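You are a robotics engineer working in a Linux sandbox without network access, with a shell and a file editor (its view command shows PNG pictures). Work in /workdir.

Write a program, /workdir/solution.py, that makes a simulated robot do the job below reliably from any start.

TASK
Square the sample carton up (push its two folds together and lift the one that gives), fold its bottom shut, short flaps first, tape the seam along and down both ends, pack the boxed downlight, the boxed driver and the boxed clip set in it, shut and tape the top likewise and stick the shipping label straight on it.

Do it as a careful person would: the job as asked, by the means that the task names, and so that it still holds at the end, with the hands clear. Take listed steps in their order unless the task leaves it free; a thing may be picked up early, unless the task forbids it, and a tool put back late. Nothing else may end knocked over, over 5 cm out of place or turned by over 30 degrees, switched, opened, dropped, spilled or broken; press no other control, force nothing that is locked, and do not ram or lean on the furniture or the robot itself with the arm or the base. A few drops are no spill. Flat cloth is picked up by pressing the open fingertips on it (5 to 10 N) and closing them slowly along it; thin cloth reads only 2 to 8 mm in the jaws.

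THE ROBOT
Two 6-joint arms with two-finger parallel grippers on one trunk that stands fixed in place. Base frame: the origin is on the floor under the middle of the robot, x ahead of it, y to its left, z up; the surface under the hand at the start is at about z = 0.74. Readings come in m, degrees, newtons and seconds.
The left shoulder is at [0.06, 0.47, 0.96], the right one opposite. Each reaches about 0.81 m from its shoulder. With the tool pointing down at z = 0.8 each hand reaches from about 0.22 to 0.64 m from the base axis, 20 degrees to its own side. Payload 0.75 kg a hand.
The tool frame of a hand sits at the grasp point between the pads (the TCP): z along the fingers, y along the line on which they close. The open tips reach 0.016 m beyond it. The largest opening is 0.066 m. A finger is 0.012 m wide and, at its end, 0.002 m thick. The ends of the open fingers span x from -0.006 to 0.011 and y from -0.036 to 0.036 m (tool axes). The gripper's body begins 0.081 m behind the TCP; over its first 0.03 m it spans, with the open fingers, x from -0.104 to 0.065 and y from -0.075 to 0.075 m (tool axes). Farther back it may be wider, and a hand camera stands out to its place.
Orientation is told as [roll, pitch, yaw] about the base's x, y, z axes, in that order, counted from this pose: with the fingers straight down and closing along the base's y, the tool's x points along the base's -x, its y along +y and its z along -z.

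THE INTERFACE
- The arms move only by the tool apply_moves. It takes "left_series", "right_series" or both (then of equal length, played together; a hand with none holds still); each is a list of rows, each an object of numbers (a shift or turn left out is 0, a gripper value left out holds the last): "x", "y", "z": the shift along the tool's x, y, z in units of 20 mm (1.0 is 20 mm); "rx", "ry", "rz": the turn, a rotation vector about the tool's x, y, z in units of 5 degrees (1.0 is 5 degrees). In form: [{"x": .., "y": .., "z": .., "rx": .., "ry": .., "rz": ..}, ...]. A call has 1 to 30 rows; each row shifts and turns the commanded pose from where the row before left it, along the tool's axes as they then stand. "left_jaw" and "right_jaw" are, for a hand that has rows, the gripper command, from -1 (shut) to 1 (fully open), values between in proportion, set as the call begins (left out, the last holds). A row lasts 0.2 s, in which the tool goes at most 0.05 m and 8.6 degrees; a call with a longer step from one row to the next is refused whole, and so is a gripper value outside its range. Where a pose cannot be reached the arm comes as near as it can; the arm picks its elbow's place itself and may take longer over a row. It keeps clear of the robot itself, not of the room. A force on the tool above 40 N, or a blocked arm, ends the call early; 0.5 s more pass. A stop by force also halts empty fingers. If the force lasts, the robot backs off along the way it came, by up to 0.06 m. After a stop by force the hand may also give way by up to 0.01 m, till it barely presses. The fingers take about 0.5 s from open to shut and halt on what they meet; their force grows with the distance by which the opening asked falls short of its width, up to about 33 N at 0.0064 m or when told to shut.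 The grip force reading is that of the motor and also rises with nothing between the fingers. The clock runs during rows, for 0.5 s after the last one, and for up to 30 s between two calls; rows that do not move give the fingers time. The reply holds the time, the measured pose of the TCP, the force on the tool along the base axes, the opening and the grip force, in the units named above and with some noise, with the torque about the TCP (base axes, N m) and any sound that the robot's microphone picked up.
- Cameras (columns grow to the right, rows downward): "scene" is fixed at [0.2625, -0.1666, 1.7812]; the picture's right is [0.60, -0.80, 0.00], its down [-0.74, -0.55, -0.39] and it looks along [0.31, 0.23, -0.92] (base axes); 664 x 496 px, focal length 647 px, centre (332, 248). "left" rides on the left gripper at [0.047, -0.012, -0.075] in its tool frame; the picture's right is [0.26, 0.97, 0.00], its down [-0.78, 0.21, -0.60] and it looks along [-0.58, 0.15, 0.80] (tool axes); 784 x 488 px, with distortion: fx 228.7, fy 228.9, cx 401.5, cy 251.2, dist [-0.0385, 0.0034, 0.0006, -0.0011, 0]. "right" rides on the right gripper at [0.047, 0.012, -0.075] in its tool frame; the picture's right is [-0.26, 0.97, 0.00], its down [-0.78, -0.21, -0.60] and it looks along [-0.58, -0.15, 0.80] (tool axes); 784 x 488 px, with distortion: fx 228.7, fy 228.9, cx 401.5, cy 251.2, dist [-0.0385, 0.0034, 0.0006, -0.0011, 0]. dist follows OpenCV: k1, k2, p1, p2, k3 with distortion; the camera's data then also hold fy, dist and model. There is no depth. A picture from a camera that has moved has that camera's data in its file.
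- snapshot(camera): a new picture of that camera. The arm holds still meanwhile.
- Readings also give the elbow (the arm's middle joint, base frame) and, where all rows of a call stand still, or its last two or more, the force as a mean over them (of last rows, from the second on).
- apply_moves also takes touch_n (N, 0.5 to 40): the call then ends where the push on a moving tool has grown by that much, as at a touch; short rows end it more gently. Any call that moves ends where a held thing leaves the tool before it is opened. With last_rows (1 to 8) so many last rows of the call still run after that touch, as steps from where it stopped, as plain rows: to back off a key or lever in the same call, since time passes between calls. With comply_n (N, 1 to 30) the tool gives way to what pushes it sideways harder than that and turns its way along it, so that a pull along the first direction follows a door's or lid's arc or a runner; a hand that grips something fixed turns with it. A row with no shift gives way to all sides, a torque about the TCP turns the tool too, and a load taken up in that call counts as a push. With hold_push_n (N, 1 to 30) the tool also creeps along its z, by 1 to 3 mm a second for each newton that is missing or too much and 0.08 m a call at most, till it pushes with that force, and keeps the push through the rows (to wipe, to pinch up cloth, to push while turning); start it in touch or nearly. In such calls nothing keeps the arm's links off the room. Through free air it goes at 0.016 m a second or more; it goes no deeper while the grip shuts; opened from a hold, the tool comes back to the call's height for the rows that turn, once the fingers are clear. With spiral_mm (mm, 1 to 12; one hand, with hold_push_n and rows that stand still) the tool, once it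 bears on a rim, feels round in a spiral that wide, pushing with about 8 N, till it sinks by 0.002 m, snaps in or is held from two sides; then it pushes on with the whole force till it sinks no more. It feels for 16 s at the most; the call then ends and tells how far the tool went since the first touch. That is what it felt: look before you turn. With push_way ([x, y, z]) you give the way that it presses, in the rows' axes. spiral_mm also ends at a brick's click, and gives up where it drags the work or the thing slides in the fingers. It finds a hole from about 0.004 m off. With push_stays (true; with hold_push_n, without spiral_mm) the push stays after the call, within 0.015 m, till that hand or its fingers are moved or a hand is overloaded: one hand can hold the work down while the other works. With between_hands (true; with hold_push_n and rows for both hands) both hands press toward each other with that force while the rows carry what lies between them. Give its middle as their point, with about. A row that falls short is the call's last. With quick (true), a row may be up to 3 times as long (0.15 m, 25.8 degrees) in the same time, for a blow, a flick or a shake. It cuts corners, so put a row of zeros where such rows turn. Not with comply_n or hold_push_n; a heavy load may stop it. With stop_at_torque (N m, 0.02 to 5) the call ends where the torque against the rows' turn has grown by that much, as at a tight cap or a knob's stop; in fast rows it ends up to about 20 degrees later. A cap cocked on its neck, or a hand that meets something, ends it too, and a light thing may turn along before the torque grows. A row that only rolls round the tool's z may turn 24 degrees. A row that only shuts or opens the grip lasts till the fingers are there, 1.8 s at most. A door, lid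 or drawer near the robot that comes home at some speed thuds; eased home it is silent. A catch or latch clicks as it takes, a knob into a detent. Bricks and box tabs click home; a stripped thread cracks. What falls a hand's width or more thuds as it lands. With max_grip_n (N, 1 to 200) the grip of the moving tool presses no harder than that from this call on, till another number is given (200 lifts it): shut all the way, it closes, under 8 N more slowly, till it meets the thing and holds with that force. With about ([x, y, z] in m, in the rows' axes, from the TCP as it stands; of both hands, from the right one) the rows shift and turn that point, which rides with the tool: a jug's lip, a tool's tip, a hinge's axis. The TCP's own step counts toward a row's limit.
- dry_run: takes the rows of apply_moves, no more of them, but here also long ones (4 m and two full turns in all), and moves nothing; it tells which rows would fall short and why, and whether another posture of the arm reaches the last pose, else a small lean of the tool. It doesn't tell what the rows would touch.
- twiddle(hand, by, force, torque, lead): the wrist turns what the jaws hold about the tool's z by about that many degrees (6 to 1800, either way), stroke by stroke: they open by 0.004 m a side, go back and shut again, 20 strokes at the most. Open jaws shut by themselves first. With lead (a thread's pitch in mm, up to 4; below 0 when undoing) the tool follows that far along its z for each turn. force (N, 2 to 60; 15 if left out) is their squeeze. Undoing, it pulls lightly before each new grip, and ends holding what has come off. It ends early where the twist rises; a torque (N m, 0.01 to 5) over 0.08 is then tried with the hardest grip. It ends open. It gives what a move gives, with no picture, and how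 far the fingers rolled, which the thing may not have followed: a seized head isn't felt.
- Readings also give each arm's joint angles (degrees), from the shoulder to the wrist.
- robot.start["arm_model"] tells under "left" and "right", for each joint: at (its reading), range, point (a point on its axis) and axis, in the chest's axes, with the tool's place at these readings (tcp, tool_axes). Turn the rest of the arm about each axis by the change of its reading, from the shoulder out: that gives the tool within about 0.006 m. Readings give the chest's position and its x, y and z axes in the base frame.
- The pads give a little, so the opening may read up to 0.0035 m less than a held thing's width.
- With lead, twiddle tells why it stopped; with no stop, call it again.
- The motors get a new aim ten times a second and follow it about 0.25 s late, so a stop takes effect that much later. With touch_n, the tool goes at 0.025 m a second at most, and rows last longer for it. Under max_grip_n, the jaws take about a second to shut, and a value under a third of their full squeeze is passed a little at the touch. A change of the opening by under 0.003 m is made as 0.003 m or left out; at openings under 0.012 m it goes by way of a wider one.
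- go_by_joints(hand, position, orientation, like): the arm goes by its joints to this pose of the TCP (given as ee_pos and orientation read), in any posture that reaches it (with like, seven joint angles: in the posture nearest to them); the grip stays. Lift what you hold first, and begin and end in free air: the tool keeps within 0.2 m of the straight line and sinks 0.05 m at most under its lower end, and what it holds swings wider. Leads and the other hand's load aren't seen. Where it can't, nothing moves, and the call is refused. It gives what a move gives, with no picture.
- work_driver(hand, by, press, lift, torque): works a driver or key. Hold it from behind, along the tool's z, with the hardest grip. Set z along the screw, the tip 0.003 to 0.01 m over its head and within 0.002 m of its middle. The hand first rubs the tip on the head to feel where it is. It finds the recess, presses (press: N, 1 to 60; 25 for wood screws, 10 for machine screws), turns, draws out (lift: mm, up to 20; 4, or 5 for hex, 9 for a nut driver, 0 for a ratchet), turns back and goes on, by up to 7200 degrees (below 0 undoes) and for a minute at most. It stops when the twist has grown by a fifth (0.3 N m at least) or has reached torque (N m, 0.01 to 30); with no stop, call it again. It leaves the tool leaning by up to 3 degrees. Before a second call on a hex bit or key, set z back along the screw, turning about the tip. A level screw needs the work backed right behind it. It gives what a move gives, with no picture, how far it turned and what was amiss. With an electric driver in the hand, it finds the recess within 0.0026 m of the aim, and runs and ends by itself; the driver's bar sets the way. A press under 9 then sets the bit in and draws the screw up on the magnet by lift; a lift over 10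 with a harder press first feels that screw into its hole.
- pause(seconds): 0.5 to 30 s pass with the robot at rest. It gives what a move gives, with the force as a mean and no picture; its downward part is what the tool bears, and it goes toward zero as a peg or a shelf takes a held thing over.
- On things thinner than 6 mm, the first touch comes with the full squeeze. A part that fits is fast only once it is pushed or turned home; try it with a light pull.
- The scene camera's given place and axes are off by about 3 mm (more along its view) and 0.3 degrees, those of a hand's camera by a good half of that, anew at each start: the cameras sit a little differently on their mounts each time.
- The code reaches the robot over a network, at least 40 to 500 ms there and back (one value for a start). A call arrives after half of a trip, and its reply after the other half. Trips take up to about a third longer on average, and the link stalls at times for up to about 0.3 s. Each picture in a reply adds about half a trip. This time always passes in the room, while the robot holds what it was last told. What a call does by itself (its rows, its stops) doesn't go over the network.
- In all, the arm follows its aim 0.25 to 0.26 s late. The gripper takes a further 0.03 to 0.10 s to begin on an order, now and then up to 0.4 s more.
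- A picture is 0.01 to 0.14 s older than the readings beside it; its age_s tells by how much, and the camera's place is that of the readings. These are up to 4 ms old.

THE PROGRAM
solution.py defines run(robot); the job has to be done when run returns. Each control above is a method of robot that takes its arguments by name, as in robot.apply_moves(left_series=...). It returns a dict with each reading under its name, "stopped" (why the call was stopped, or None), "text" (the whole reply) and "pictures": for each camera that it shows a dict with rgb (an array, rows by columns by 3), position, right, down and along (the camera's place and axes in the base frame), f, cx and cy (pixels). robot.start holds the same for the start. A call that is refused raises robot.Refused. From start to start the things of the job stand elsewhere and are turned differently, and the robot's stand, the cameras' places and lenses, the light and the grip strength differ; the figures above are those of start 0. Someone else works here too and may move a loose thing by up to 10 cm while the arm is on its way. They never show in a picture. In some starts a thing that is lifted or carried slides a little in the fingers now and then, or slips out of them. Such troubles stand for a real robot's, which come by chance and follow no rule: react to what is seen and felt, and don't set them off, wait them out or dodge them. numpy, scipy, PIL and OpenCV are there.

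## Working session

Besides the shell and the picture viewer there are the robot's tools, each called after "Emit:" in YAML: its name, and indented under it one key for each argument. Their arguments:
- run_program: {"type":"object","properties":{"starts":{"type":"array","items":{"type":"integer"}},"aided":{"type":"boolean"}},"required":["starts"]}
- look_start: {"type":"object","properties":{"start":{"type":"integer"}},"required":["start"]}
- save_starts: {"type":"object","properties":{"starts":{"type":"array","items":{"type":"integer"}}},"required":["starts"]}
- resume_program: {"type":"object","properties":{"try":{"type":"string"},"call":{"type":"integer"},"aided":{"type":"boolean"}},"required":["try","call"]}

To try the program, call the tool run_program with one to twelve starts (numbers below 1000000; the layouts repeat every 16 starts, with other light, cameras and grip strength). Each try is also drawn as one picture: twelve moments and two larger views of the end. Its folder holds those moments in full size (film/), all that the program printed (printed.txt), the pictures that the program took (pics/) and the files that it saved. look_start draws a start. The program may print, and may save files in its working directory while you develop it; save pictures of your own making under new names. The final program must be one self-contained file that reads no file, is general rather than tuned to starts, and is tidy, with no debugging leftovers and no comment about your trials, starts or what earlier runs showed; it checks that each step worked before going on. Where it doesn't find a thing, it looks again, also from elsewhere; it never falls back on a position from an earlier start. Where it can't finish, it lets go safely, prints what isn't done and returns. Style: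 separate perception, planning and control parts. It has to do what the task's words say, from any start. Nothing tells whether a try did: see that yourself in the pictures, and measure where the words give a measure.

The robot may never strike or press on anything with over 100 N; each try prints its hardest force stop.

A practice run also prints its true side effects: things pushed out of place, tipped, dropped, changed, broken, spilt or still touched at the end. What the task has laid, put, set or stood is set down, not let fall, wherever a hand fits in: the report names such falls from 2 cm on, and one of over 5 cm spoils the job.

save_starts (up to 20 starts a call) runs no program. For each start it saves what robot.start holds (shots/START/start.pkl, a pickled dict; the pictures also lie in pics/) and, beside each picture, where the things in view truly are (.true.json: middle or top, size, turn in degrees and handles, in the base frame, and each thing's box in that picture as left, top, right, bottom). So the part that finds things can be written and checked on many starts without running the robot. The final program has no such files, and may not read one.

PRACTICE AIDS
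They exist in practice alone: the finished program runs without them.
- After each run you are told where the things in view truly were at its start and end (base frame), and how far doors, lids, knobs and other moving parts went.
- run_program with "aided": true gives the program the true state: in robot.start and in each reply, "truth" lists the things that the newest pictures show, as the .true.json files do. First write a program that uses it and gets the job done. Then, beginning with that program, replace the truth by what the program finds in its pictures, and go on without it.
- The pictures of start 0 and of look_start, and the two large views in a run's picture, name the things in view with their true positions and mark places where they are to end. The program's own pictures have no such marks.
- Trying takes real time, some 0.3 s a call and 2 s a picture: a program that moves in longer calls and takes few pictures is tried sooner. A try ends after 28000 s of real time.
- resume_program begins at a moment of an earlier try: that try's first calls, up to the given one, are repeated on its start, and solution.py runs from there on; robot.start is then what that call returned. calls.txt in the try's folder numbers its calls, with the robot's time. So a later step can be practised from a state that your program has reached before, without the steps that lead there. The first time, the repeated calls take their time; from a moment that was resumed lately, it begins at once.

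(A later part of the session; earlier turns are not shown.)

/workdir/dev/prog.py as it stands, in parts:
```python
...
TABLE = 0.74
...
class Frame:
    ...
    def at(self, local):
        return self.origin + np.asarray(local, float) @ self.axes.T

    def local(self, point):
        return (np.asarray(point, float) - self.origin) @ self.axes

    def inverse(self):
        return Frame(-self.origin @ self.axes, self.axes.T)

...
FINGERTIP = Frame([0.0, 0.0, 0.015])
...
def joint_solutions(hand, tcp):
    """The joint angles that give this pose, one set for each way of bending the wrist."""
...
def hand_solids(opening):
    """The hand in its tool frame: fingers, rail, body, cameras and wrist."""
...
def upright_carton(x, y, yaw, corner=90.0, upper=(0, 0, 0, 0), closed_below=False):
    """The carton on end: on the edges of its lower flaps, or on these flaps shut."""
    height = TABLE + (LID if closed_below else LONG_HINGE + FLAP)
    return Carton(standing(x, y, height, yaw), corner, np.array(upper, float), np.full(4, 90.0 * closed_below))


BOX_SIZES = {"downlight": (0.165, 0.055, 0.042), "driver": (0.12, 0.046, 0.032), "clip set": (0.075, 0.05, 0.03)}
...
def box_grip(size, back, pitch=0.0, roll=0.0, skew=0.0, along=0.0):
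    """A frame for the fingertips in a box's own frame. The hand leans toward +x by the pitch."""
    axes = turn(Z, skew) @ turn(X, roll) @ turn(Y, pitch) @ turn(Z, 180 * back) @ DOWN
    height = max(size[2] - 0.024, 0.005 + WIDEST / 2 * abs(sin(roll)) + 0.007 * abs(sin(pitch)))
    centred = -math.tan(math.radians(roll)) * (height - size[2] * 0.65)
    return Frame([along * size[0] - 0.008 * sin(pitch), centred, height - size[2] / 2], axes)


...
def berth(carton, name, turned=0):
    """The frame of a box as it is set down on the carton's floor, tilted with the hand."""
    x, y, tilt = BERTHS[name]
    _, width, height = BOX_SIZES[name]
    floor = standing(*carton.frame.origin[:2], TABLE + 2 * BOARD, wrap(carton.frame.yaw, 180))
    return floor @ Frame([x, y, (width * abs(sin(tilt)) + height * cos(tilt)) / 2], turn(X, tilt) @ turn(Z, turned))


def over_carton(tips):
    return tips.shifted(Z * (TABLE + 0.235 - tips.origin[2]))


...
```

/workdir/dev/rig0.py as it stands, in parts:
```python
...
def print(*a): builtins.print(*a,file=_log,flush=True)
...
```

```bash
cd /workdir && cat > /tmp/p.py <<'EOF'
from prog import *
np.set_printoptions(suppress=True,linewidth=220,precision=0)
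for cx in (0.36,0.378):
  C=upright_carton(cx,0.03,180,closed_below=True)
  for name,size in BOX_SIZES.items():
    skin=hand_solids(size[1]+0.008).skin(0.01)
    for back,turned in ((0,0),(0,180)):
      out=[]
      for pitch in (0,7,-7,14,-14,21,-21,28,-28):
        tips=berth(C,name,turned)@box_grip(size,back,pitch); B=-C.frame.local((tips@FINGERTIP.inverse()).at(skin)); B=B[-B[:,2]+C.frame.origin[2]<TABLE+.2]
        ends=0.12-np.abs(B[:,0]).max()
        if ends>0.012:
            S=[joint_solutions('left',t@FINGERTIP.inverse()) for t in (tips,over_carton(tips))]
            out.append('p%d ends %.0f y %.0f..%.0f q%s %s'%(pitch,ends*1e3,B[:,1].min()*1e3,B[:,1].max()*1e3,*[s[0][2:] if s else None for s in S]))
      print(cx,name,turned,' | '.join(out[:3]))
EOF
./py /tmp/p.py
```

```text
0.36 downlight 0 p-7 ends 14 y -79..77 q[84.  9. 35. 50.] [68.  6. 65. 56.] | p-14 ends 29 y -81..77 q[87. -4. 28. 64.] [73. -2. 59. 62.]
0.36 downlight 180 p-7 ends 14 y -79..77 q[  73.   23.   51. -143.] [  55.   18.   79. -132.] | p-14 ends 29 y -81..77 q[  67.   27.   60. -147.] [  47.   24.   88. -133.]
0.36 driver 0 p7 ends 22 y -73..84 q[67. -0. 77. 59.] [ 44.  -0. 110.  59.] | p14 ends 12 y -73..86 q[62.  5. 83. 56.] [ 37.   6. 116.  59.]
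0.36 driver 180 p-28 ends 19 y -72..88 q[  49.   15.   96. -127.] None
0.36 clip set 0 
0.36 clip set 180 p14 ends 15 y -72..86 q[  59.  -20.   70. -118.] [  33.  -19.  103. -130.] | p21 ends 17 y -72..87 q[  65.  -28.   64. -112.] [  45.  -25.   93. -126.]
0.378 downlight 0 p-7 ends 14 y -79..77 q[80. 10. 37. 49.] [64.  6. 67. 54.] | p-14 ends 29 y -81..77 q[84. -2. 30. 61.] [69. -1. 60. 59.]
0.378 downlight 180 p-7 ends 14 y -79..77 q[  69.   23.   54. -144.] [  50.   18.   82. -132.] | p-14 ends 29 y -81..77 q[  62.   27.   63. -147.] [  40.   24.   91. -133.]
0.378 driver 0 p7 ends 22 y -73..84 q[63. -1. 79. 58.] [ 38.  -1. 113.  57.] | p14 ends 12 y -73..86 q[57.  5. 85. 55.] [ 27.   5. 121.  58.]
0.378 driver 180 p-28 ends 19 y -72..88 q[  42.   15.  100. -127.] None
0.378 clip set 0 
0.378 clip set 180 p14 ends 15 y -72..86 q[  54.  -20.   72. -121.] [  17.  -20.  109. -134.] | p21 ends 17 y -72..87 q[  61.  -27.   65. -115.] [  39.  -25.   95. -129.]
```

```bash
cd /workdir && wc -l dev/src/*.py && cat dev/src/10_geometry.py dev/src/20_shapes.py
```

```text
   213 dev/src/10_geometry.py
   207 dev/src/20_shapes.py
   509 dev/src/30_perception.py
    63 dev/src/40_planning.py
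   176 dev/src/42_plan_room.py
   128 dev/src/44_plan_carton.py
    57 dev/src/46_plan_flaps.py
    94 dev/src/47_plan_tape.py
    39 dev/src/48_plan_packing.py
   221 dev/src/50_control.py
   499 dev/src/60_job.py
  2206 total
"""Squares up the sample carton, shuts and tapes it round the three boxes, and labels it.

The parts, in this order: geometry, the robot's and the things' shapes, perception, planning,
control, and the steps of the job. Units are metres, degrees, newtons and seconds.
"""
import itertools
import math
from dataclasses import dataclass, field, replace

import cv2
import numpy as np
from scipy.ndimage import map_coordinates
from scipy.optimize import least_squares
from scipy.spatial.transform import Rotation


class Trouble(Exception):
    """A step cannot go on as planned."""


class OutOfReach(Trouble):
    """An arm cannot take a pose or follow a path."""


# ======================================================================================
# Geometry
# ======================================================================================

X, Y, Z = np.eye(3)
ZERO = np.zeros(3)
TABLE = 0.74


def sin(angle):
    return math.sin(math.radians(angle))


def cos(angle):
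    return math.cos(math.radians(angle))


def norm(vector):
    return float(np.linalg.norm(vector))


def unit(vector):
    return np.asarray(vector, float) / norm(vector)


def cross(a, b):
    return np.array([a[1] * b[2] - a[2] * b[1], a[2] * b[0] - a[0] * b[2], a[0] * b[1] - a[1] * b[0]])


def wrap(angle, period=360.0):
    return (angle + period / 2) % period - period / 2


def bearing(vector):
    return math.degrees(math.atan2(vector[1], vector[0]))


def level(angle):
    """The horizontal direction with this bearing."""
    return np.array([cos(angle), sin(angle), 0.0])


def turn(axis, angle):
    """The rotation by an angle about a unit axis."""
    x, y, z = axis
    k = np.array([[0, -z, y], [z, 0, -x], [-y, x, 0]])
    return np.eye(3) + sin(angle) * k + (1 - cos(angle)) * k @ k


def spin(vector):
    """The rotation that a rotation vector stands for."""
    angle = norm(vector)
    return turn(np.asarray(vector) / angle, angle) if angle > 1e-9 else np.eye(3)


def rotvec(rotation):
    return Rotation.from_matrix(rotation).as_rotvec(degrees=True)


def axes_along(z, x):
    """Axes with this z, and with an x as near to the given one as can be."""
    z = unit(z)
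    y = unit(cross(z, x))
    return np.column_stack([cross(y, z), y, z])


class Frame:
    """A place with axes (as columns). As a hand's aim it may carry a force and a torque to exert."""

    def __init__(self, origin=ZERO, axes=np.eye(3), push=ZERO, twist=ZERO):
        self.origin, self.axes = np.array(origin, float), np.array(axes, float)
        self.push, self.twist = np.array(push, float), np.array(twist, float)

    def __matmul__(self, inner):
        return Frame(self.at(inner.origin), self.axes @ inner.axes, self.axes @ inner.push, self.axes @ inner.twist)

    @property
    def yaw(self):
        return bearing(self.axes[:, 0])

    def at(self, local):
        return self.origin + np.asarray(local, float) @ self.axes.T

    def local(self, point):
        return (np.asarray(point, float) - self.origin) @ self.axes

    def inverse(self):
        return Frame(-self.origin @ self.axes, self.axes.T)

    def shifted(self, shift):
        return Frame(self.origin + shift, self.axes, self.push, self.twist)

    def turned(self, rotation):
        return Frame(self.origin, rotation @ self.axes, self.push, self.twist)

    def nudged(self, change):
        """Shifted by the first three numbers and turned by the last three."""
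        return self.shifted(change[:3]).turned(spin(change[3:]))

    def pushing(self, push=ZERO, twist=ZERO):
        return Frame(self.origin, self.axes, push, twist)

    def offset_to(self, other):
        return np.r_[other.origin - self.origin, rotvec(other.axes @ self.axes.T)]

    def blend(self, other, share):
        return self.nudged(share * self.offset_to(other)).pushing(
            self.push + share * (other.push - self.push), self.twist + share * (other.twist - self.twist))


def standing(x, y, z, yaw):
    return Frame([x, y, z], turn(Z, yaw))


class Solids:
    """A set of blocks, each given as its centre, its axes and its half sizes."""

    def __init__(self, blocks):
        self.centres, self.axes, self.halves = (np.array(part, float) for part in zip(*blocks))

    def __add__(self, other):
        return Solids(self.blocks() + other.blocks())

    def blocks(self):
        return list(zip(self.centres, self.axes, self.halves))

    def placed(self, frame):
        return Solids(zip(frame.at(self.centres), frame.axes @ self.axes, self.halves))

    def points(self, which, local):
        """Points given by a block's number and by coordinates from -1 to 1 within it."""
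        return self.centres[which] + np.einsum("nij,nj->ni", self.axes[which], local * self.halves[which])

    def skin(self, spacing=0.02):
        """Points spread over the blocks' faces."""
        points = []
        for centre, axes, half in self.blocks():
            grid = np.array(list(itertools.product(*(np.linspace(-1, 1, int(2 * h / spacing) + 2) for h in half))))
            points.append(centre + (grid[np.abs(grid).max(1) == 1] * half) @ axes.T)
        return np.vstack(points)

    def distance(self, points):
        """How far each point is from the nearest block; below zero inside one."""
        beyond = np.abs(np.einsum("nbi,bij->nbj", points[:, None] - self.centres, self.axes)) - self.halves
        return (np.linalg.norm(np.maximum(beyond, 0), axis=2) + np.minimum(beyond.max(2), 0)).min(1)

    def hits(self, eye, rays):
        """How far each ray from the eye goes till it meets a block; infinite where it meets none."""
        start = np.einsum("bij,bi->bj", self.axes, eye - self.centres)
        way = np.einsum("bij,ni->nbj", self.axes, rays)
        way = np.where(np.abs(way) < 1e-12, 1e-12, way)
        a, b = (-self.halves - start) / way, (self.halves - start) / way
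        near, far = np.minimum(a, b).max(2), np.maximum(a, b).min(2)
        return np.where((near < far) & (near > 0), near, np.inf).min(1)

    def outline(self, eye, spacing, gap):
        """Samples of the outline seen from the eye, as arguments for points(), and the way out at each.

        Spacing and gap are angles of view, in radians; a slit narrower than the gap is no outline.
        """
        which, local, outward = [], [np.zeros((0, 3))], []
        for n, (centre, axes, half) in enumerate(self.blocks()):
            e = (eye - centre) @ axes
            for k, si, sj in itertools.product(range(3), (-1, 1), (-1, 1)):
                i, j = (k + 1) % 3, (k + 2) % 3
                count = int(2 * half[k] / (spacing * max(norm(e), 0.1)))
                if count and (si * e[i] > half[i]) != (sj * e[j] > half[j]):
                    u = np.zeros((count, 3))
                    u[:, i], u[:, j], u[:, k] = si, sj, (2 * np.arange(count) + 1) / count - 1
                    out = cross(u[0] * half - e, np.eye(3)[k])
                    which += [n] * count
                    local.append(u)
                    outward += [axes @ unit(out * math.copysign(1, out[i] * si + out[j] * sj))] * count
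        which, local, outward = np.array(which, int), np.vstack(local), np.reshape(outward, (-1, 3))
        rays = self.points(which, local) - eye
        rays /= np.linalg.norm(rays, axis=1)[:, None]
        free = np.all([np.isinf(self.hits(eye, rays + k * gap * outward)) for k in (0.15, 1.0, 2.5)], axis=0)
        return which[free], local[free], outward[free]


def block(low, high):
    low, high = np.array(low, float), np.array(high, float)
    return (low + high) / 2, np.eye(3), (high - low) / 2


def disc(x, y, radius, low, high, count=8):
    """An upright cylinder, as blocks that make a polygon."""
    half = [radius, radius * math.tan(math.pi / 2 / count), (high - low) / 2]
    return [([x, y, (low + high) / 2], turn(Z, 180 * k / count), half) for k in range(count)]


# ======================================================================================
# The robot's shape
# ======================================================================================

HANDS = ("left", "right")
SIDE = {"left": 1.0, "right": -1.0}
DOWN = np.diag([-1.0, 1.0, -1.0])
UPPER_ARM, FOREARM, WRIST_TO_TCP = np.array([0.0595, 0.0, 0.3]), 0.3, 0.2
JOINT_RANGES = np.array([[-175, 175], [-104, 70], [24, 178], [-175, 175], [-105, 126], [-175, 175]], float)
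WIDEST = 0.066
FINGERTIP = Frame([0.0, 0.0, 0.015])


def leaning(toward, lean, yaw=0.0):
    """The axes of a hand that points down, is turned by the yaw, and leans its body toward a bearing."""
    return turn(level(toward + 90), lean) @ turn(Z, yaw) @ DOWN


def shoulder(hand):
    return np.array([0.06, 0.47 * SIDE[hand], 0.96])


class Posture:
    """Where an arm's parts are at given joint angles."""

    def __init__(self, hand, joints):
        s = SIDE[hand]
        waist = turn(Z, -s * joints[0])
        forearm = waist @ turn(Y, joints[1] + joints[2])
        rolled = forearm @ turn(Z, -s * joints[3])
        axes = rolled @ turn(Y, joints[4]) @ turn(Z, -s * joints[5])
        self.shoulder = shoulder(hand)
        self.elbow = self.shoulder + waist @ turn(Y, joints[1]) @ UPPER_ARM
        self.wrist = self.elbow + FOREARM * forearm[:, 2]
        self.tcp = Frame(self.wrist + WRIST_TO_TCP * axes[:, 2], axes)
        self.hinges = np.array([-s * Z, waist[:, 1], waist[:, 1], -s * forearm[:, 2], rolled[:, 1], -s * axes[:, 2]])

    def jacobian(self, point):
        """How a point of the hand shifts and turns for a radian of each joint."""
        pivots = np.array([self.shoulder] * 2 + [self.elbow] + [self.wrist] * 3)
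        return np.vstack([np.cross(self.hinges, point - pivots).T, self.hinges.T])


def joint_solutions(hand, tcp):
    """The joint angles that give this pose, one set for each way of bending the wrist."""
    s, upper = SIDE[hand], norm(UPPER_ARM)
    wrist = tcp.at([0, 0, -WRIST_TO_TCP]) - shoulder(hand)
    span = norm(wrist)
    if not 0.05 < span < upper + FOREARM:
        return []
    crook = math.degrees(math.atan2(UPPER_ARM[0], UPPER_ARM[2]))
    lift = math.degrees(math.atan2(norm(wrist[:2]), wrist[2])
                        - math.acos((upper ** 2 + span ** 2 - FOREARM ** 2) / (2 * upper * span))) - crook
    bend = 180 + crook - math.degrees(math.acos((upper ** 2 + FOREARM ** 2 - span ** 2) / (2 * upper * FOREARM)))
    m = (turn(Z, bearing(wrist)) @ turn(Y, lift + bend)).T @ tcp.axes
    nod, roll, last = math.degrees(math.acos(np.clip(m[2, 2], -1, 1))), bearing(m[:, 2]), bearing([-m[2, 0], m[2, 1]])
    return [np.array([-s * bearing(wrist), lift, bend, wrap(flip - s * roll), sign * nod, wrap(flip - s * last)])
            for flip, sign in ((0, 1), (180, -1))]


def joint_margin(joints):
    return float(min((joints - JOINT_RANGES[:, 0]).min(), (JOINT_RANGES[:, 1] - joints).min()))


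def hand_solids(opening):
    """The hand in its tool frame: fingers, rail, body, cameras and wrist."""
    blocks = [block([-0.027, -0.077, -0.103], [0.027, 0.077, -0.078]),
              block([-0.043, -0.02, -0.14], [0.01, 0.02, -0.1]),
              block([-0.12, -0.028, -0.143], [-0.06, 0.028, -0.1]),
              block([0.04, -0.025, -0.098], [0.064, 0.025, -0.076]),
              block([-0.04, -0.04, -0.23], [0.04, 0.04, -0.14])]
    for side, (low, high, wide, thick) in itertools.product(
            (-1, 1), ((0.005, 0.015, 0.007, 0.005), (-0.01, 0.005, 0.011, 0.01),
                      (-0.03, -0.01, 0.018, 0.017), (-0.078, -0.03, 0.028, 0.027))):
        blocks.append(([0, side * (opening + thick) / 2, (low + high) / 2], np.eye(3),
                       [wide, thick / 2, (high - low) / 2]))
    return Solids(blocks)


def arm_solids(hand, joints, opening):
    posture = Posture(hand, joints)
    links = [((a + b) / 2, axes_along(b - a, posture.hinges[1]), [thick, thick, norm(b - a) / 2])
             for a, b, thick in ((posture.shoulder, posture.elbow, 0.045), (posture.elbow, posture.wrist, 0.035))]
    return hand_solids(opening).placed(posture.tcp) + Solids(links)


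# ======================================================================================
# The things' shapes
# ======================================================================================

LENGTH, WIDTH, BOARD, FLAP, FLAP_INSET = 0.24, 0.17, 0.0035, 0.086, 0.003
SHORT_HINGE, LONG_HINGE = 0.047, 0.0505
LID = LONG_HINGE + BOARD
SHORT, LONG = slice(0, 2), slice(2, 4)


@dataclass
class Carton:
    """The carton about its middle: x along its length, y along its width, z toward its upper end.

    Flaps are counted +x, -x (short) and +y, -y (long); each has an angle from 0 (in line with its
    wall) to 90 (shut). The corner angle is 90 when the carton is square and near 0 when it is flat.
    """
    frame: Frame
    corner: float = 90.0
    upper: np.ndarray = field(default_factory=lambda: np.zeros(4))
    lower: np.ndarray = field(default_factory=lambda: np.zeros(4))

    @property
    def ground(self):
        """For a carton that lies: the frame under the middle of its lowest wall, y along its length."""
        middle = self.frame.at(self.walls()[3][0])
        return standing(*middle[:2], TABLE, self.frame.yaw - 90)

    def walls(self):
        """For each wall: the middle of its inner face, its outward normal, length and half height."""
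        slant = np.array([-cos(self.corner), sin(self.corner), 0.0])
        end = cross(slant, Z)
        return [(X * LENGTH / 2, end, WIDTH, SHORT_HINGE), (-X * LENGTH / 2, -end, WIDTH, SHORT_HINGE),
                (slant * WIDTH / 2, Y, LENGTH, LONG_HINGE), (-slant * WIDTH / 2, -Y, LENGTH, LONG_HINGE)]

    def solids(self):
        blocks = []
        for (middle, out, length, height), upper, lower in zip(self.walls(), self.upper, self.lower):
            along = cross(Z, out)
            blocks.append((middle + out * BOARD / 2, np.column_stack([out, along, Z]),
                           [BOARD / 2, length / 2, LONG_HINGE]))
            for up, angle in ((Z, upper), (-Z, lower)):
                way, face = up * cos(angle) - out * sin(angle), out * cos(angle) + up * sin(angle)
                blocks.append((middle + up * height + way * FLAP / 2 + face * BOARD / 2,
                               np.column_stack([face, along, way]), [BOARD / 2, length / 2 - FLAP_INSET, FLAP / 2]))
        return Solids(blocks).placed(self.frame)


def lying_carton(x, y, yaw, corner):
    """The carton on a long wall, with that wall's middle at x, y and the length along the yaw."""
    axes = np.column_stack([level(yaw), Z, cross(level(yaw), Z)])
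    middle = Frame([x, y, TABLE + BOARD], axes).at(np.array([-cos(corner), sin(corner), 0]) * WIDTH / 2)
    return Carton(Frame(middle, axes), corner)


def flat_carton(x, y, yaw):
    """The carton as it comes, folded flat, with its middle at x, y."""
    return lying_carton(*(np.array([x, y]) + level(yaw)[:2] * WIDTH / 2), yaw, 2.0)


def upright_carton(x, y, yaw, corner=90.0, upper=(0, 0, 0, 0), closed_below=False):
    """The carton on end: on the edges of its lower flaps, or on these flaps shut."""
    height = TABLE + (LID if closed_below else LONG_HINGE + FLAP)
    return Carton(standing(x, y, height, yaw), corner, np.array(upper, float), np.full(4, 90.0 * closed_below))


BOX_SIZES = {"downlight": (0.165, 0.055, 0.042), "driver": (0.12, 0.046, 0.032), "clip set": (0.075, 0.05, 0.03)}


@dataclass
class Box:
    """A box about its middle, x along its length; its size is given as it lies."""
    frame: Frame
    size: np.ndarray

    @property
    def floor(self):
        return self.frame.origin[2] - self.size[2] / 2

    def solids(self):
        return Solids([(self.frame.origin, self.frame.axes, self.size / 2)])


def lying_box(size, x, y, yaw, floor=TABLE):
    return Box(standing(x, y, floor + size[2] / 2, yaw), np.array(size))


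# The tape gun about the middle of its bulk: x from handle to roller, y toward the roll, z across the tape.
GUN_HALF_WIDTH = 0.029
GUN_GRIP = Frame([-0.05, -0.0162, -0.008], turn(Z, 180) @ DOWN)
ROLLER, ROLLER_RADIUS = np.array([0.1425, -0.0515, 0.0]), 0.011
ROLL, ROLL_RADIUS, HUB_RADIUS, TAPE_HALF = (0.0365, 0.0102), 0.053, 0.036, 0.025
GUN_HANDLE = Solids([block([-0.152, -0.0264, -0.0147], [-0.024, -0.006, 0.0147])])
GUN_HUBS = [Solids(disc(*ROLL, HUB_RADIUS, z - 0.0005, z + 0.0005, 12)) for z in (TAPE_HALF, -TAPE_HALF)]
GUN_ROLL = Solids(disc(*ROLL, ROLL_RADIUS, -TAPE_HALF, TAPE_HALF, 12))
GUN_TAPE = GUN_ROLL + Solids(disc(*ROLLER[:2], ROLLER_RADIUS, -TAPE_HALF, TAPE_HALF, 4) + [
    ([0.114, -0.0002, 0.0], turn(Z, -50.2), [0.0576, 0.0003, TAPE_HALF])])
GUN_BULK = GUN_HANDLE + GUN_ROLL + Solids([block([-0.03, -0.03, -0.029], [0.09, 0.01, 0.025]),
                                           block([0.09, -0.063, -0.029], [0.154, -0.015, 0.027])])


def hanging(slip):
    """The gun against where it would be if ideally held, after a shift and a turn about the grip."""
    return Frame(GUN_GRIP.origin).nudged(slip) @ Frame(-GUN_GRIP.origin)


def lying_gun(x, y, yaw, over=False):
    return Frame([x, y, TABLE + GUN_HALF_WIDTH], turn(Z, yaw) @ turn(X, 180 * over))


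# The label about its middle, x pointing along it toward its feeder.
LABEL_HALF = np.array([0.057, 0.038, 0.0002])
LABEL = Solids([block(-LABEL_HALF, LABEL_HALF)])
FEEDER_HEIGHT = 0.075
FEEDER = Solids([block([-0.034, -0.06, -FEEDER_HEIGHT], [0.086, 0.06, 0.0])])

# The leaflet about the middle of its foot; it leans back along x.
LEAFLET_HALF = 0.21
LEAFLET = Solids([block([0.0, -LEAFLET_HALF, 0.0], [0.05, LEAFLET_HALF, 0.32])]).placed(Frame(axes=turn(Y, 33)))
```

```bash
cd /workdir && cat dev/src/40_planning.py dev/src/42_plan_room.py dev/src/44_plan_carton.py
```

```text
# ======================================================================================
# Planning: paths and postures
# ======================================================================================

PARKED = np.array([-7.0, -21.0, 100.0, 0.0, 101.0, -7.0])
CAMERA_PLACE = np.array([0.047, 0.0, -0.075])


def densify(paths, step, swing=6.0):
    """Paths of equally many frames, cut alike into short steps. Their first frames are left out."""
    dense = [[] for _ in paths]
    for legs in zip(*(zip(path, path[1:]) for path in paths)):
        count = 1
        for a, b in legs:
            offset = a.offset_to(b)
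            count = max(count, math.ceil(max(norm(offset[:3]) / step, norm(offset[3:]) / swing,
                                             norm(b.push - a.push) / 3, norm(b.twist - a.twist) / 0.2) - 1e-6))
        for frames, (a, b) in zip(dense, legs):
            frames += [a.blend(b, k / count) for k in range(1, count + 1)]
    return dense


def trace(hand, joints, tcps, margin=1.0):
    """The joint angles with which an arm follows closely spaced poses without a leap."""
    course = []
    for tcp in tcps:
        steps = [wrap(solution - joints) for solution in joint_solutions(hand, tcp)]
        if not steps:
            raise OutOfReach(f"the {hand} arm is too short to reach {np.round(tcp.origin, 2)}")
        step = min(steps, key=norm)
        joints = joints + step
        if joint_margin(joints) < margin or np.abs(step).max() > 60:
            raise OutOfReach(f"the {hand} arm's joints cannot follow at {np.round(tcp.origin, 2)}: {joints.round()}")
        course.append(joints)
    return course


def first_good(options, merit, enough):
    """The first option with enough merit, or else the best."""
    rated = []
    for option in options:
        rated.append((merit(option), option))
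        if rated[-1][0] >= enough:
            break
    return max(rated, key=lambda pair: pair[0])[1]


def peering(eye, target, side):
    """The fingertip's frame with which the hand's camera, standing out to one side, sees the target."""
    axes = axes_along(np.asarray(target) - eye, level(side)) @ turn(Y, 12)
    return Frame(eye - axes @ CAMERA_PLACE, axes) @ FINGERTIP


def calibration_tour(hand, target):
    """Poses that look at the target from many sides and with many turns of the wrist."""
    s = SIDE[hand]
    y = max(s * target[1], -0.06)
    stops = [(0.30, 0.42, 1.08, 30), (0.44, 0.34, 1.05, 75), (0.44, 0.12, 1.10, 110), (0.28, 0.10, 1.09, 60),
             (0.22, 0.26, 1.06, 0), (0.34, 0.13, 1.08, -30), (0.48, 0.30, 1.09, -75), (0.30, 0.18, 1.12, -130),
             (0.40, 0.44, 1.08, -110)]
    return [peering(np.array([x, s * (y + aside), z]), target, 180 + s * roll) for x, aside, z, roll in stops]


# ======================================================================================
# Planning: room on the table, and grips on the boxes
# ======================================================================================

OPEN_HAND = hand_solids(WIDEST).skin(0.015)
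SLAB = Solids([block([-0.2, -0.7, 0.0], [0.17, 0.7, 0.835])])


@dataclass
class Scene:
    """What is known of the table and of the things beside the carton."""
    front: float
    left: float
    leaflet: Frame
    label: Frame
    gun: Frame
    boxes: dict

    def fixtures(self):
        return SLAB + LEAFLET.placed(self.leaflet) + (FEEDER + LABEL).placed(self.label)

    def obstacles(self, but=None):
        solids = self.fixtures() if but == "gun" else self.fixtures() + GUN_BULK.placed(self.gun)
        for name, box in self.boxes.items():
            if name != but:
                solids = solids + box.solids()
        return solids


def choose_work_place(scene):
    """Where both arms can work on the upright carton, clear of the table's edge and of the feeder."""
    x = max(0.385, scene.front + 0.13)
    feeder = (FEEDER + LABEL).placed(scene.label)
    for y in np.arange(-0.04, 0.021, 0.01):
        if feeder.distance(np.array([[x, y, TABLE + 0.07]]) - 0.15 * level(SEAM))[0] > 0.04:
            break
    return np.array([x, y])


def choose_flat_place(scene, work):
    """Where the flat carton is to lie, with room for a hand between its right fold and the tape gun."""
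    gun = GUN_BULK.placed(scene.gun)
    for y in np.arange(-0.09, 0.1, 0.01):
        place = np.array([work[0], y, 90.0])
        skin = flat_carton(*place).solids().skin(0.04)
        fold = np.array([[work[0], y - (LENGTH + WIDTH) / 2, TABLE + 0.03]])
        if gun.distance(fold)[0] > 0.065 and (gun + scene.fixtures()).distance(skin).min() > 0.015:
            break
    return place


def plan_slide(scene, start, goal):
    """Places (x, y, yaw) by way of which the flat carton slides to its goal and touches the least."""
    obstacles, body = scene.obstacles(), flat_carton(0, 0, 0).solids().skin(0.04)

    def course(aside, turned):
        via = np.r_[(start[:2] + goal[:2]) / 2 + aside, start[2] + turned * (goal[2] - start[2])]
        return [a + (b - a) * share for a, b in ((start, via), (via, goal)) for share in np.linspace(0.2, 1, 5)]

    def merit(choice):
        room = [obstacles.distance(standing(*p[:2], 0, p[2]).at(body)).min() for p in course(*choice)]
        return np.minimum(room, 0.015).sum() - 0.02 * norm(choice[0]) - 0.001 * abs(choice[1] - 0.5)

    asides = [np.array(aside) for aside in itertools.product((0, -0.03), (0, 0.03, 0.06))]
    return course(*max(itertools.product(asides, (0.5, 0.0, 1.0)), key=merit))


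def choose_packing_place(scene):
    """Where the left hand reaches all of the open carton's floor."""
    return np.array([max(0.36, scene.front + 0.09), 0.03])


def work_zone(scene, flat_places):
    """The space low over the table that the carton and the left hand need."""
    work, packing = choose_work_place(scene), choose_packing_place(scene)
    blocks = disc(*work, 0.19, TABLE, TABLE + 0.1)
    blocks += [(np.r_[place[:2], TABLE], turn(Z, place[2]), [0.215, 0.145, 0.1]) for place in flat_places]
    for (x, y), wide, far in ((packing, 0.15, 0.13), (packing, 0.04, 0.26), (flat_places[-1][:2], 0.05, 0.35)):
        blocks.append(block([x - wide, y, TABLE], [x + wide, y + far, TABLE + 0.1]))
    return Solids(blocks)


def box_grip(size, back, pitch=0.0, roll=0.0, skew=0.0, along=0.0):
    """A frame for the fingertips in a box's own frame. The hand leans toward +x by the pitch."""
    axes = turn(Z, skew) @ turn(X, roll) @ turn(Y, pitch) @ turn(Z, 180 * back) @ DOWN
    height = max(size[2] - 0.024, 0.005 + WIDEST / 2 * abs(sin(roll)) + 0.007 * abs(sin(pitch)))
    centred = -math.tan(math.radians(roll)) * (height - size[2] * 0.65)
    return Frame([along * size[0] - 0.008 * sin(pitch), centred, height - size[2] / 2], axes)


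def grip_choices(size):
    """Grips on a box that leave the open fingers some room, the plainest first."""
    choices = itertools.product((False, True), (0, 15, -15, 30, -30, 42, -42), (0, 10, -10, 20, -20),
                                (0, 12, -12, 24, -24), (0, 0.15, -0.15, 0.3, -0.3))
    for back, pitch, roll, skew, along in sorted(choices, key=lambda c: np.abs(c[1:]) @ [1, 3, 2, 150]):
        span = (size[1] * cos(roll) + 0.014 * abs(sin(skew))) / cos(skew) + (size[2] - 0.01) * abs(sin(roll))
        if span < WIDEST - 0.004:
            yield box_grip(size, back, pitch, roll, skew, along)


def hover_over(tips):
    return tips.shifted(0.035 * Z - 0.05 * tips.axes[:, 2])


def within_reach(hand, tips, margin=3.0):
    """Whether the hand can put its fingertips there with its wrist bent the usual way."""
    solutions = joint_solutions(hand, tips @ FINGERTIP.inverse())
    return bool(solutions) and joint_margin(solutions[0]) > margin and solutions[0][4] > 10


def can_work_at(hand, tips, obstacles):
    """Whether the open hand can come down to these fingertips without touching anything else."""
    if not (within_reach(hand, tips) and within_reach(hand, hover_over(tips))):
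        return False
    skin = (tips @ FINGERTIP.inverse()).at(OPEN_HAND)
    return skin[:, 2].min() > TABLE + 0.001 and obstacles.distance(skin).min() > 0.005


def is_handy(box, obstacles):
    """Whether the left hand can take the box from straight above."""
    return any(can_work_at("left", box.frame @ box_grip(box.size, back), obstacles) for back in (False, True))


def storage_places(scene, name, zone):
    """Handy places for a box outside the work zone with room for fingers beside it, the nearest first."""
    box, obstacles = scene.boxes[name], scene.obstacles(but=name)
    spots = itertools.product(np.arange(0.24, 0.62, 0.02), np.arange(0.22, 0.47, 0.02), (0, 150, 120, 90, 30))
    for x, y, yaw in sorted(spots, key=lambda s: norm(box.frame.origin[:2] - s[:2]) + 0.0005 * abs(wrap(s[2], 180))):
        spot = lying_box(box.size, x, y, box.frame.yaw + wrap(yaw - box.frame.yaw, 180))
        skin = spot.solids().skin(0.03)
        if (skin[:, 0].min() > scene.front + 0.015 and skin[:, 1].max() < scene.left - 0.012
                and zone.distance(skin).min() > 0.008 and obstacles.distance(skin).min() > 0.03
                and is_handy(spot, obstacles)):
            yield spot


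def plan_transfer(hand, box, spots, obstacles):
    """A grip with which the hand can take the box, and the first of the spots where it can then set it."""
    grips = (grip for grip in grip_choices(box.size) if can_work_at(hand, box.frame @ grip, obstacles))
    grips = list(itertools.islice(grips, 6))
    for spot in itertools.islice(spots, 40) if grips else ():
        for grip in grips:
            end = spot.frame @ aligned(grip)
            if can_work_at(hand, end, obstacles) and can_carry(hand, [hover_over(box.frame @ grip), hover_over(end)]):
                return grip, spot
    return None


def aligned(grip):
    """A grip as it is once the jaws have closed and have turned the box square to themselves."""
    across = grip.axes[:, 1] * math.copysign(1, grip.axes[1, 1])
    return Frame(grip.origin * [1, 0, 1], spin(np.degrees(cross(across, Y))) @ grip.axes)


def plan_drawing_in(box, obstacles):
    """For a box too far off to grip: one finger of the open left hand on its top, and where to draw it."""
    toward = unit((shoulder("left") - box.frame.origin) * [1, 1, 0])
    for lean, back in itertools.product((10, 15, 20, 25), (0, 180)):
        axes = turn(Z, bearing(toward) - 90) @ turn(X, -lean) @ turn(Z, back) @ DOWN
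        finger = box.frame.at(Z * box.size[2] / 2)
        tips = Frame(finger + WIDEST / 2 * (toward * cos(lean) - Z * sin(lean)), axes, -7 * Z)
        if can_work_at("left", tips, obstacles):
            return tips, 0.07 * toward
    return None


def can_carry(hand, path):
    """Whether the fingertips can follow a path without running a joint into its stop."""
    path = [tips @ FINGERTIP.inverse() for tips in path]
    try:
        trace(hand, joint_solutions(hand, path[0])[0], densify([path], 0.05, 12)[0], 2.5)
    except OutOfReach:
        return False
    return True


# ======================================================================================
# Planning: squaring the carton up and turning it over
# ======================================================================================

SEAM = 152.0
OVERBENT = 135.0
STRADDLE = 0.05


def at_fold(y, z, lean, push=(0, 0)):
    """Fingertips in a lying carton's ground frame, leaning to the right, pushing along y and z."""
    return Frame([0, y, z], turn(X, lean) @ DOWN, [0, *push])


def raised_fold(corner):
    """The y and z of the crease that rises as the carton opens."""
    return -LENGTH / 2 - WIDTH * cos(corner), BOARD + WIDTH * sin(corner)


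def beside_fold(corner, force):
    """The shut right fingertips beside the rising fold, which bears on the finger's flank."""
    y, z = raised_fold(corner)
    depth, lean = np.interp(corner, (20, 40, 60, 80), (0.002, 0.006, 0.011, 0.014)), np.interp(corner, (20, 60), (8, 0))
    y -= BOARD * sin(corner) + 0.002 + depth * math.tan(math.radians(20 - lean))
    return at_fold(y, z + BOARD - depth, lean, (force, 0))


def astride_fold(corner, clear, push=(0, 0)):
    """The open right fingertips astride the raised fold: one on the end wall, one this far above the top."""
    y, z = raised_fold(corner)
    lean = min(45, 90 - corner / 2)
    drop = STRADDLE * sin(lean) - BOARD - clear
    inward = min(drop - 1.4 * BOARD, (drop * cos(corner) - BOARD) / sin(corner))
    return at_fold(y + inward + STRADDLE / 2 * cos(lean), z - drop + STRADDLE / 2 * sin(lean), lean, push)


def stopper(corner, force, gap=0.0):
    """The left fingertips planted on the table at the fold that stays down, leaning away from the rising wall."""
    return at_fold(LENGTH / 2 + 0.004 + gap, 0.001, np.interp(corner, (30, 70), (-29, -43)), (-force, -4))


def plan_opening():
    """Both hands' paths, in the ground frame, that push the folds together and lift the one that gives."""
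    left, right = LENGTH / 2 + 0.003, -LENGTH / 2 - WIDTH - 0.003
    near = [(at_fold(left + 0.012, z, -29), at_fold(right - 0.012, z, 8)) for z in (0.16, 0.02)]
    near.append((at_fold(left + 0.008, 0.005, -29), at_fold(right - 0.008, 0.006, 8)))
    lift = [(at_fold(left, 0.003, -29, (-1, 0)), at_fold(right, 0.005, 8, (1, 0))),
            (stopper(0, 3), at_fold(right, 0.005, 8, (3, 0))),
            (stopper(0, 8), at_fold(right, 0.005, 8, (8, 0))),
            (stopper(0, 11), at_fold(right + 0.002, 0.04, 8, (11, 1))),
            (stopper(0, 23), at_fold(right + 0.002, 0.04, 8, (23, 2)))]
    lift += [(stopper(corner, force), beside_fold(corner, force))
             for corner, force in ((20, 18), (30, 12), (40, 9), (50, 8), (60, 7), (70, 6), (82, 4))]
    lower = [(stopper(corner, 1), beside_fold(corner, 0)) for corner in (70, 60, 50, 40, 30, 20)]
    return near, lift, lower + [(at_fold(left + 0.02, z, -29), at_fold(right - 0.005, z + 0.06, 8)) for z in (0.01, 0.12)]


def plan_straddling(corner):
    """Both hands' paths that take the half open carton by its raised fold and bring it up to square."""
    aside = astride_fold(corner, 0.013).shifted(-0.045 * Y)
    near = [(stopper(corner, 0, 0.012).pushing().shifted(Z * up), aside.shifted(Z * rise))
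            for up, rise in ((0.2, 0.12), (0.006, 0.0))]
    lift = [(stopper(corner, 0, 0.002), astride_fold(corner, 0.013))]
    return near, lift + [(stopper(c, 3), astride_fold(c, 0.008, (3.5, 1))) for c in np.linspace(corner + 3, 87, 7)]


def plan_overbend():
    """The right hand's path that bends the carton past square, and the one that lets it come back.

    It presses down while it pushes, so that the table holds the carton once the left hand has left.
    """
    there = [astride_fold(corner, 0, push) for corner, push in (
        (95, (3, -13)), (103, (2, -11)), (111, (1, -9)), (119, (1, -8)), (127, (1, -7)), (OVERBENT, (3, -11)))]
    back = [astride_fold(corner, 0, (0, -1)) for corner in (127, 119, 111, 103, 95)]
    away = astride_fold(84, 0.012)
    return there, back + [away, away.shifted(0.03 * (Z - Y)), away.shifted(0.12 * Z - 0.05 * Y)]


@dataclass
class Tumble:
    """Turning the carton over between two hands that press on opposite walls.

    The grips are given in a level frame whose y runs along the axis, toward the left hand. The left
    hand's open fingers turn the carton; the right hand's shut ones are a pivot.
    """
    start: Frame
    end: Frame
    span: float
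    angle: float
    rolls: tuple
    lift: float
    force: float

    def pose(self, hand, where, share, lean, gap=0.0, force=0.0):
        s = SIDE[hand]
        roll = self.rolls[0] + share * self.angle if hand == "left" else self.rolls[1]
        axes = turn(X, s * lean) @ turn(Y, roll) @ axes_along(-s * Y, -Z)
        return where @ Frame(s * (self.span / 2 + gap) * Y, axes, -s * force * Y)

    def paths(self, hand):
        """The way in, the squeeze, the turn in the air, and the way out."""
        high = [frame.shifted(Z * (self.lift - frame.origin[2])) for frame in (self.start, self.end)]
        way_in = [self.pose(hand, self.start.shifted(Z * (1.06 - self.start.origin[2])), 0, 7, 0.07),
                  self.pose(hand, self.start, 0, 7, 0.04), self.pose(hand, self.start, 0, 7, 0.012)]
        squeeze = [self.pose(hand, self.start, 0, 7, 0, force) for force in (0.0, self.force)]
        turning = [self.pose(hand, high[0].blend(high[1], share), share, 0, 0, self.force)
                   for share in np.linspace(0, 1, 13)]
        turning += [self.pose(hand, self.end.shifted(Z * up), 1, 7, 0, self.force) for up in (0.012, 0.0)]
        way_out = [self.pose(hand, self.end, 1, 7, gap) for gap in (0.0, 0.04)]
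        way_out.append(self.pose(hand, self.end.shifted(Z * (1.06 - self.end.origin[2])), 1, 7, 0.09))
        return way_in, squeeze, turning, way_out


def plan_standing_up(carton, work):
    """The lying carton's near end goes up. The hands press on its end walls, a little above their middle."""
    above = 0.04
    start = standing(*carton.frame.at(above * Y), carton.frame.yaw - 90)
    end = standing(work[0] + above, work[1], TABLE + LONG_HINGE + FLAP, 0)
    return Tumble(start, end, LENGTH + 2 * BOARD, 90, (-90, 15), TABLE + 0.2, 13.0)


def plan_flip(carton, goal):
    """The carton is turned upside down about its width. The hands press near its centre of gravity."""
    start = standing(*carton.frame.at(-0.015 * Z), carton.frame.yaw - 180)
    end = standing(*goal.frame.at(0.015 * Z), goal.frame.yaw - 180)
    return Tumble(start, end, WIDTH + 2 * BOARD, 180, (-180, 0), TABLE + 0.215, 9.0)
```

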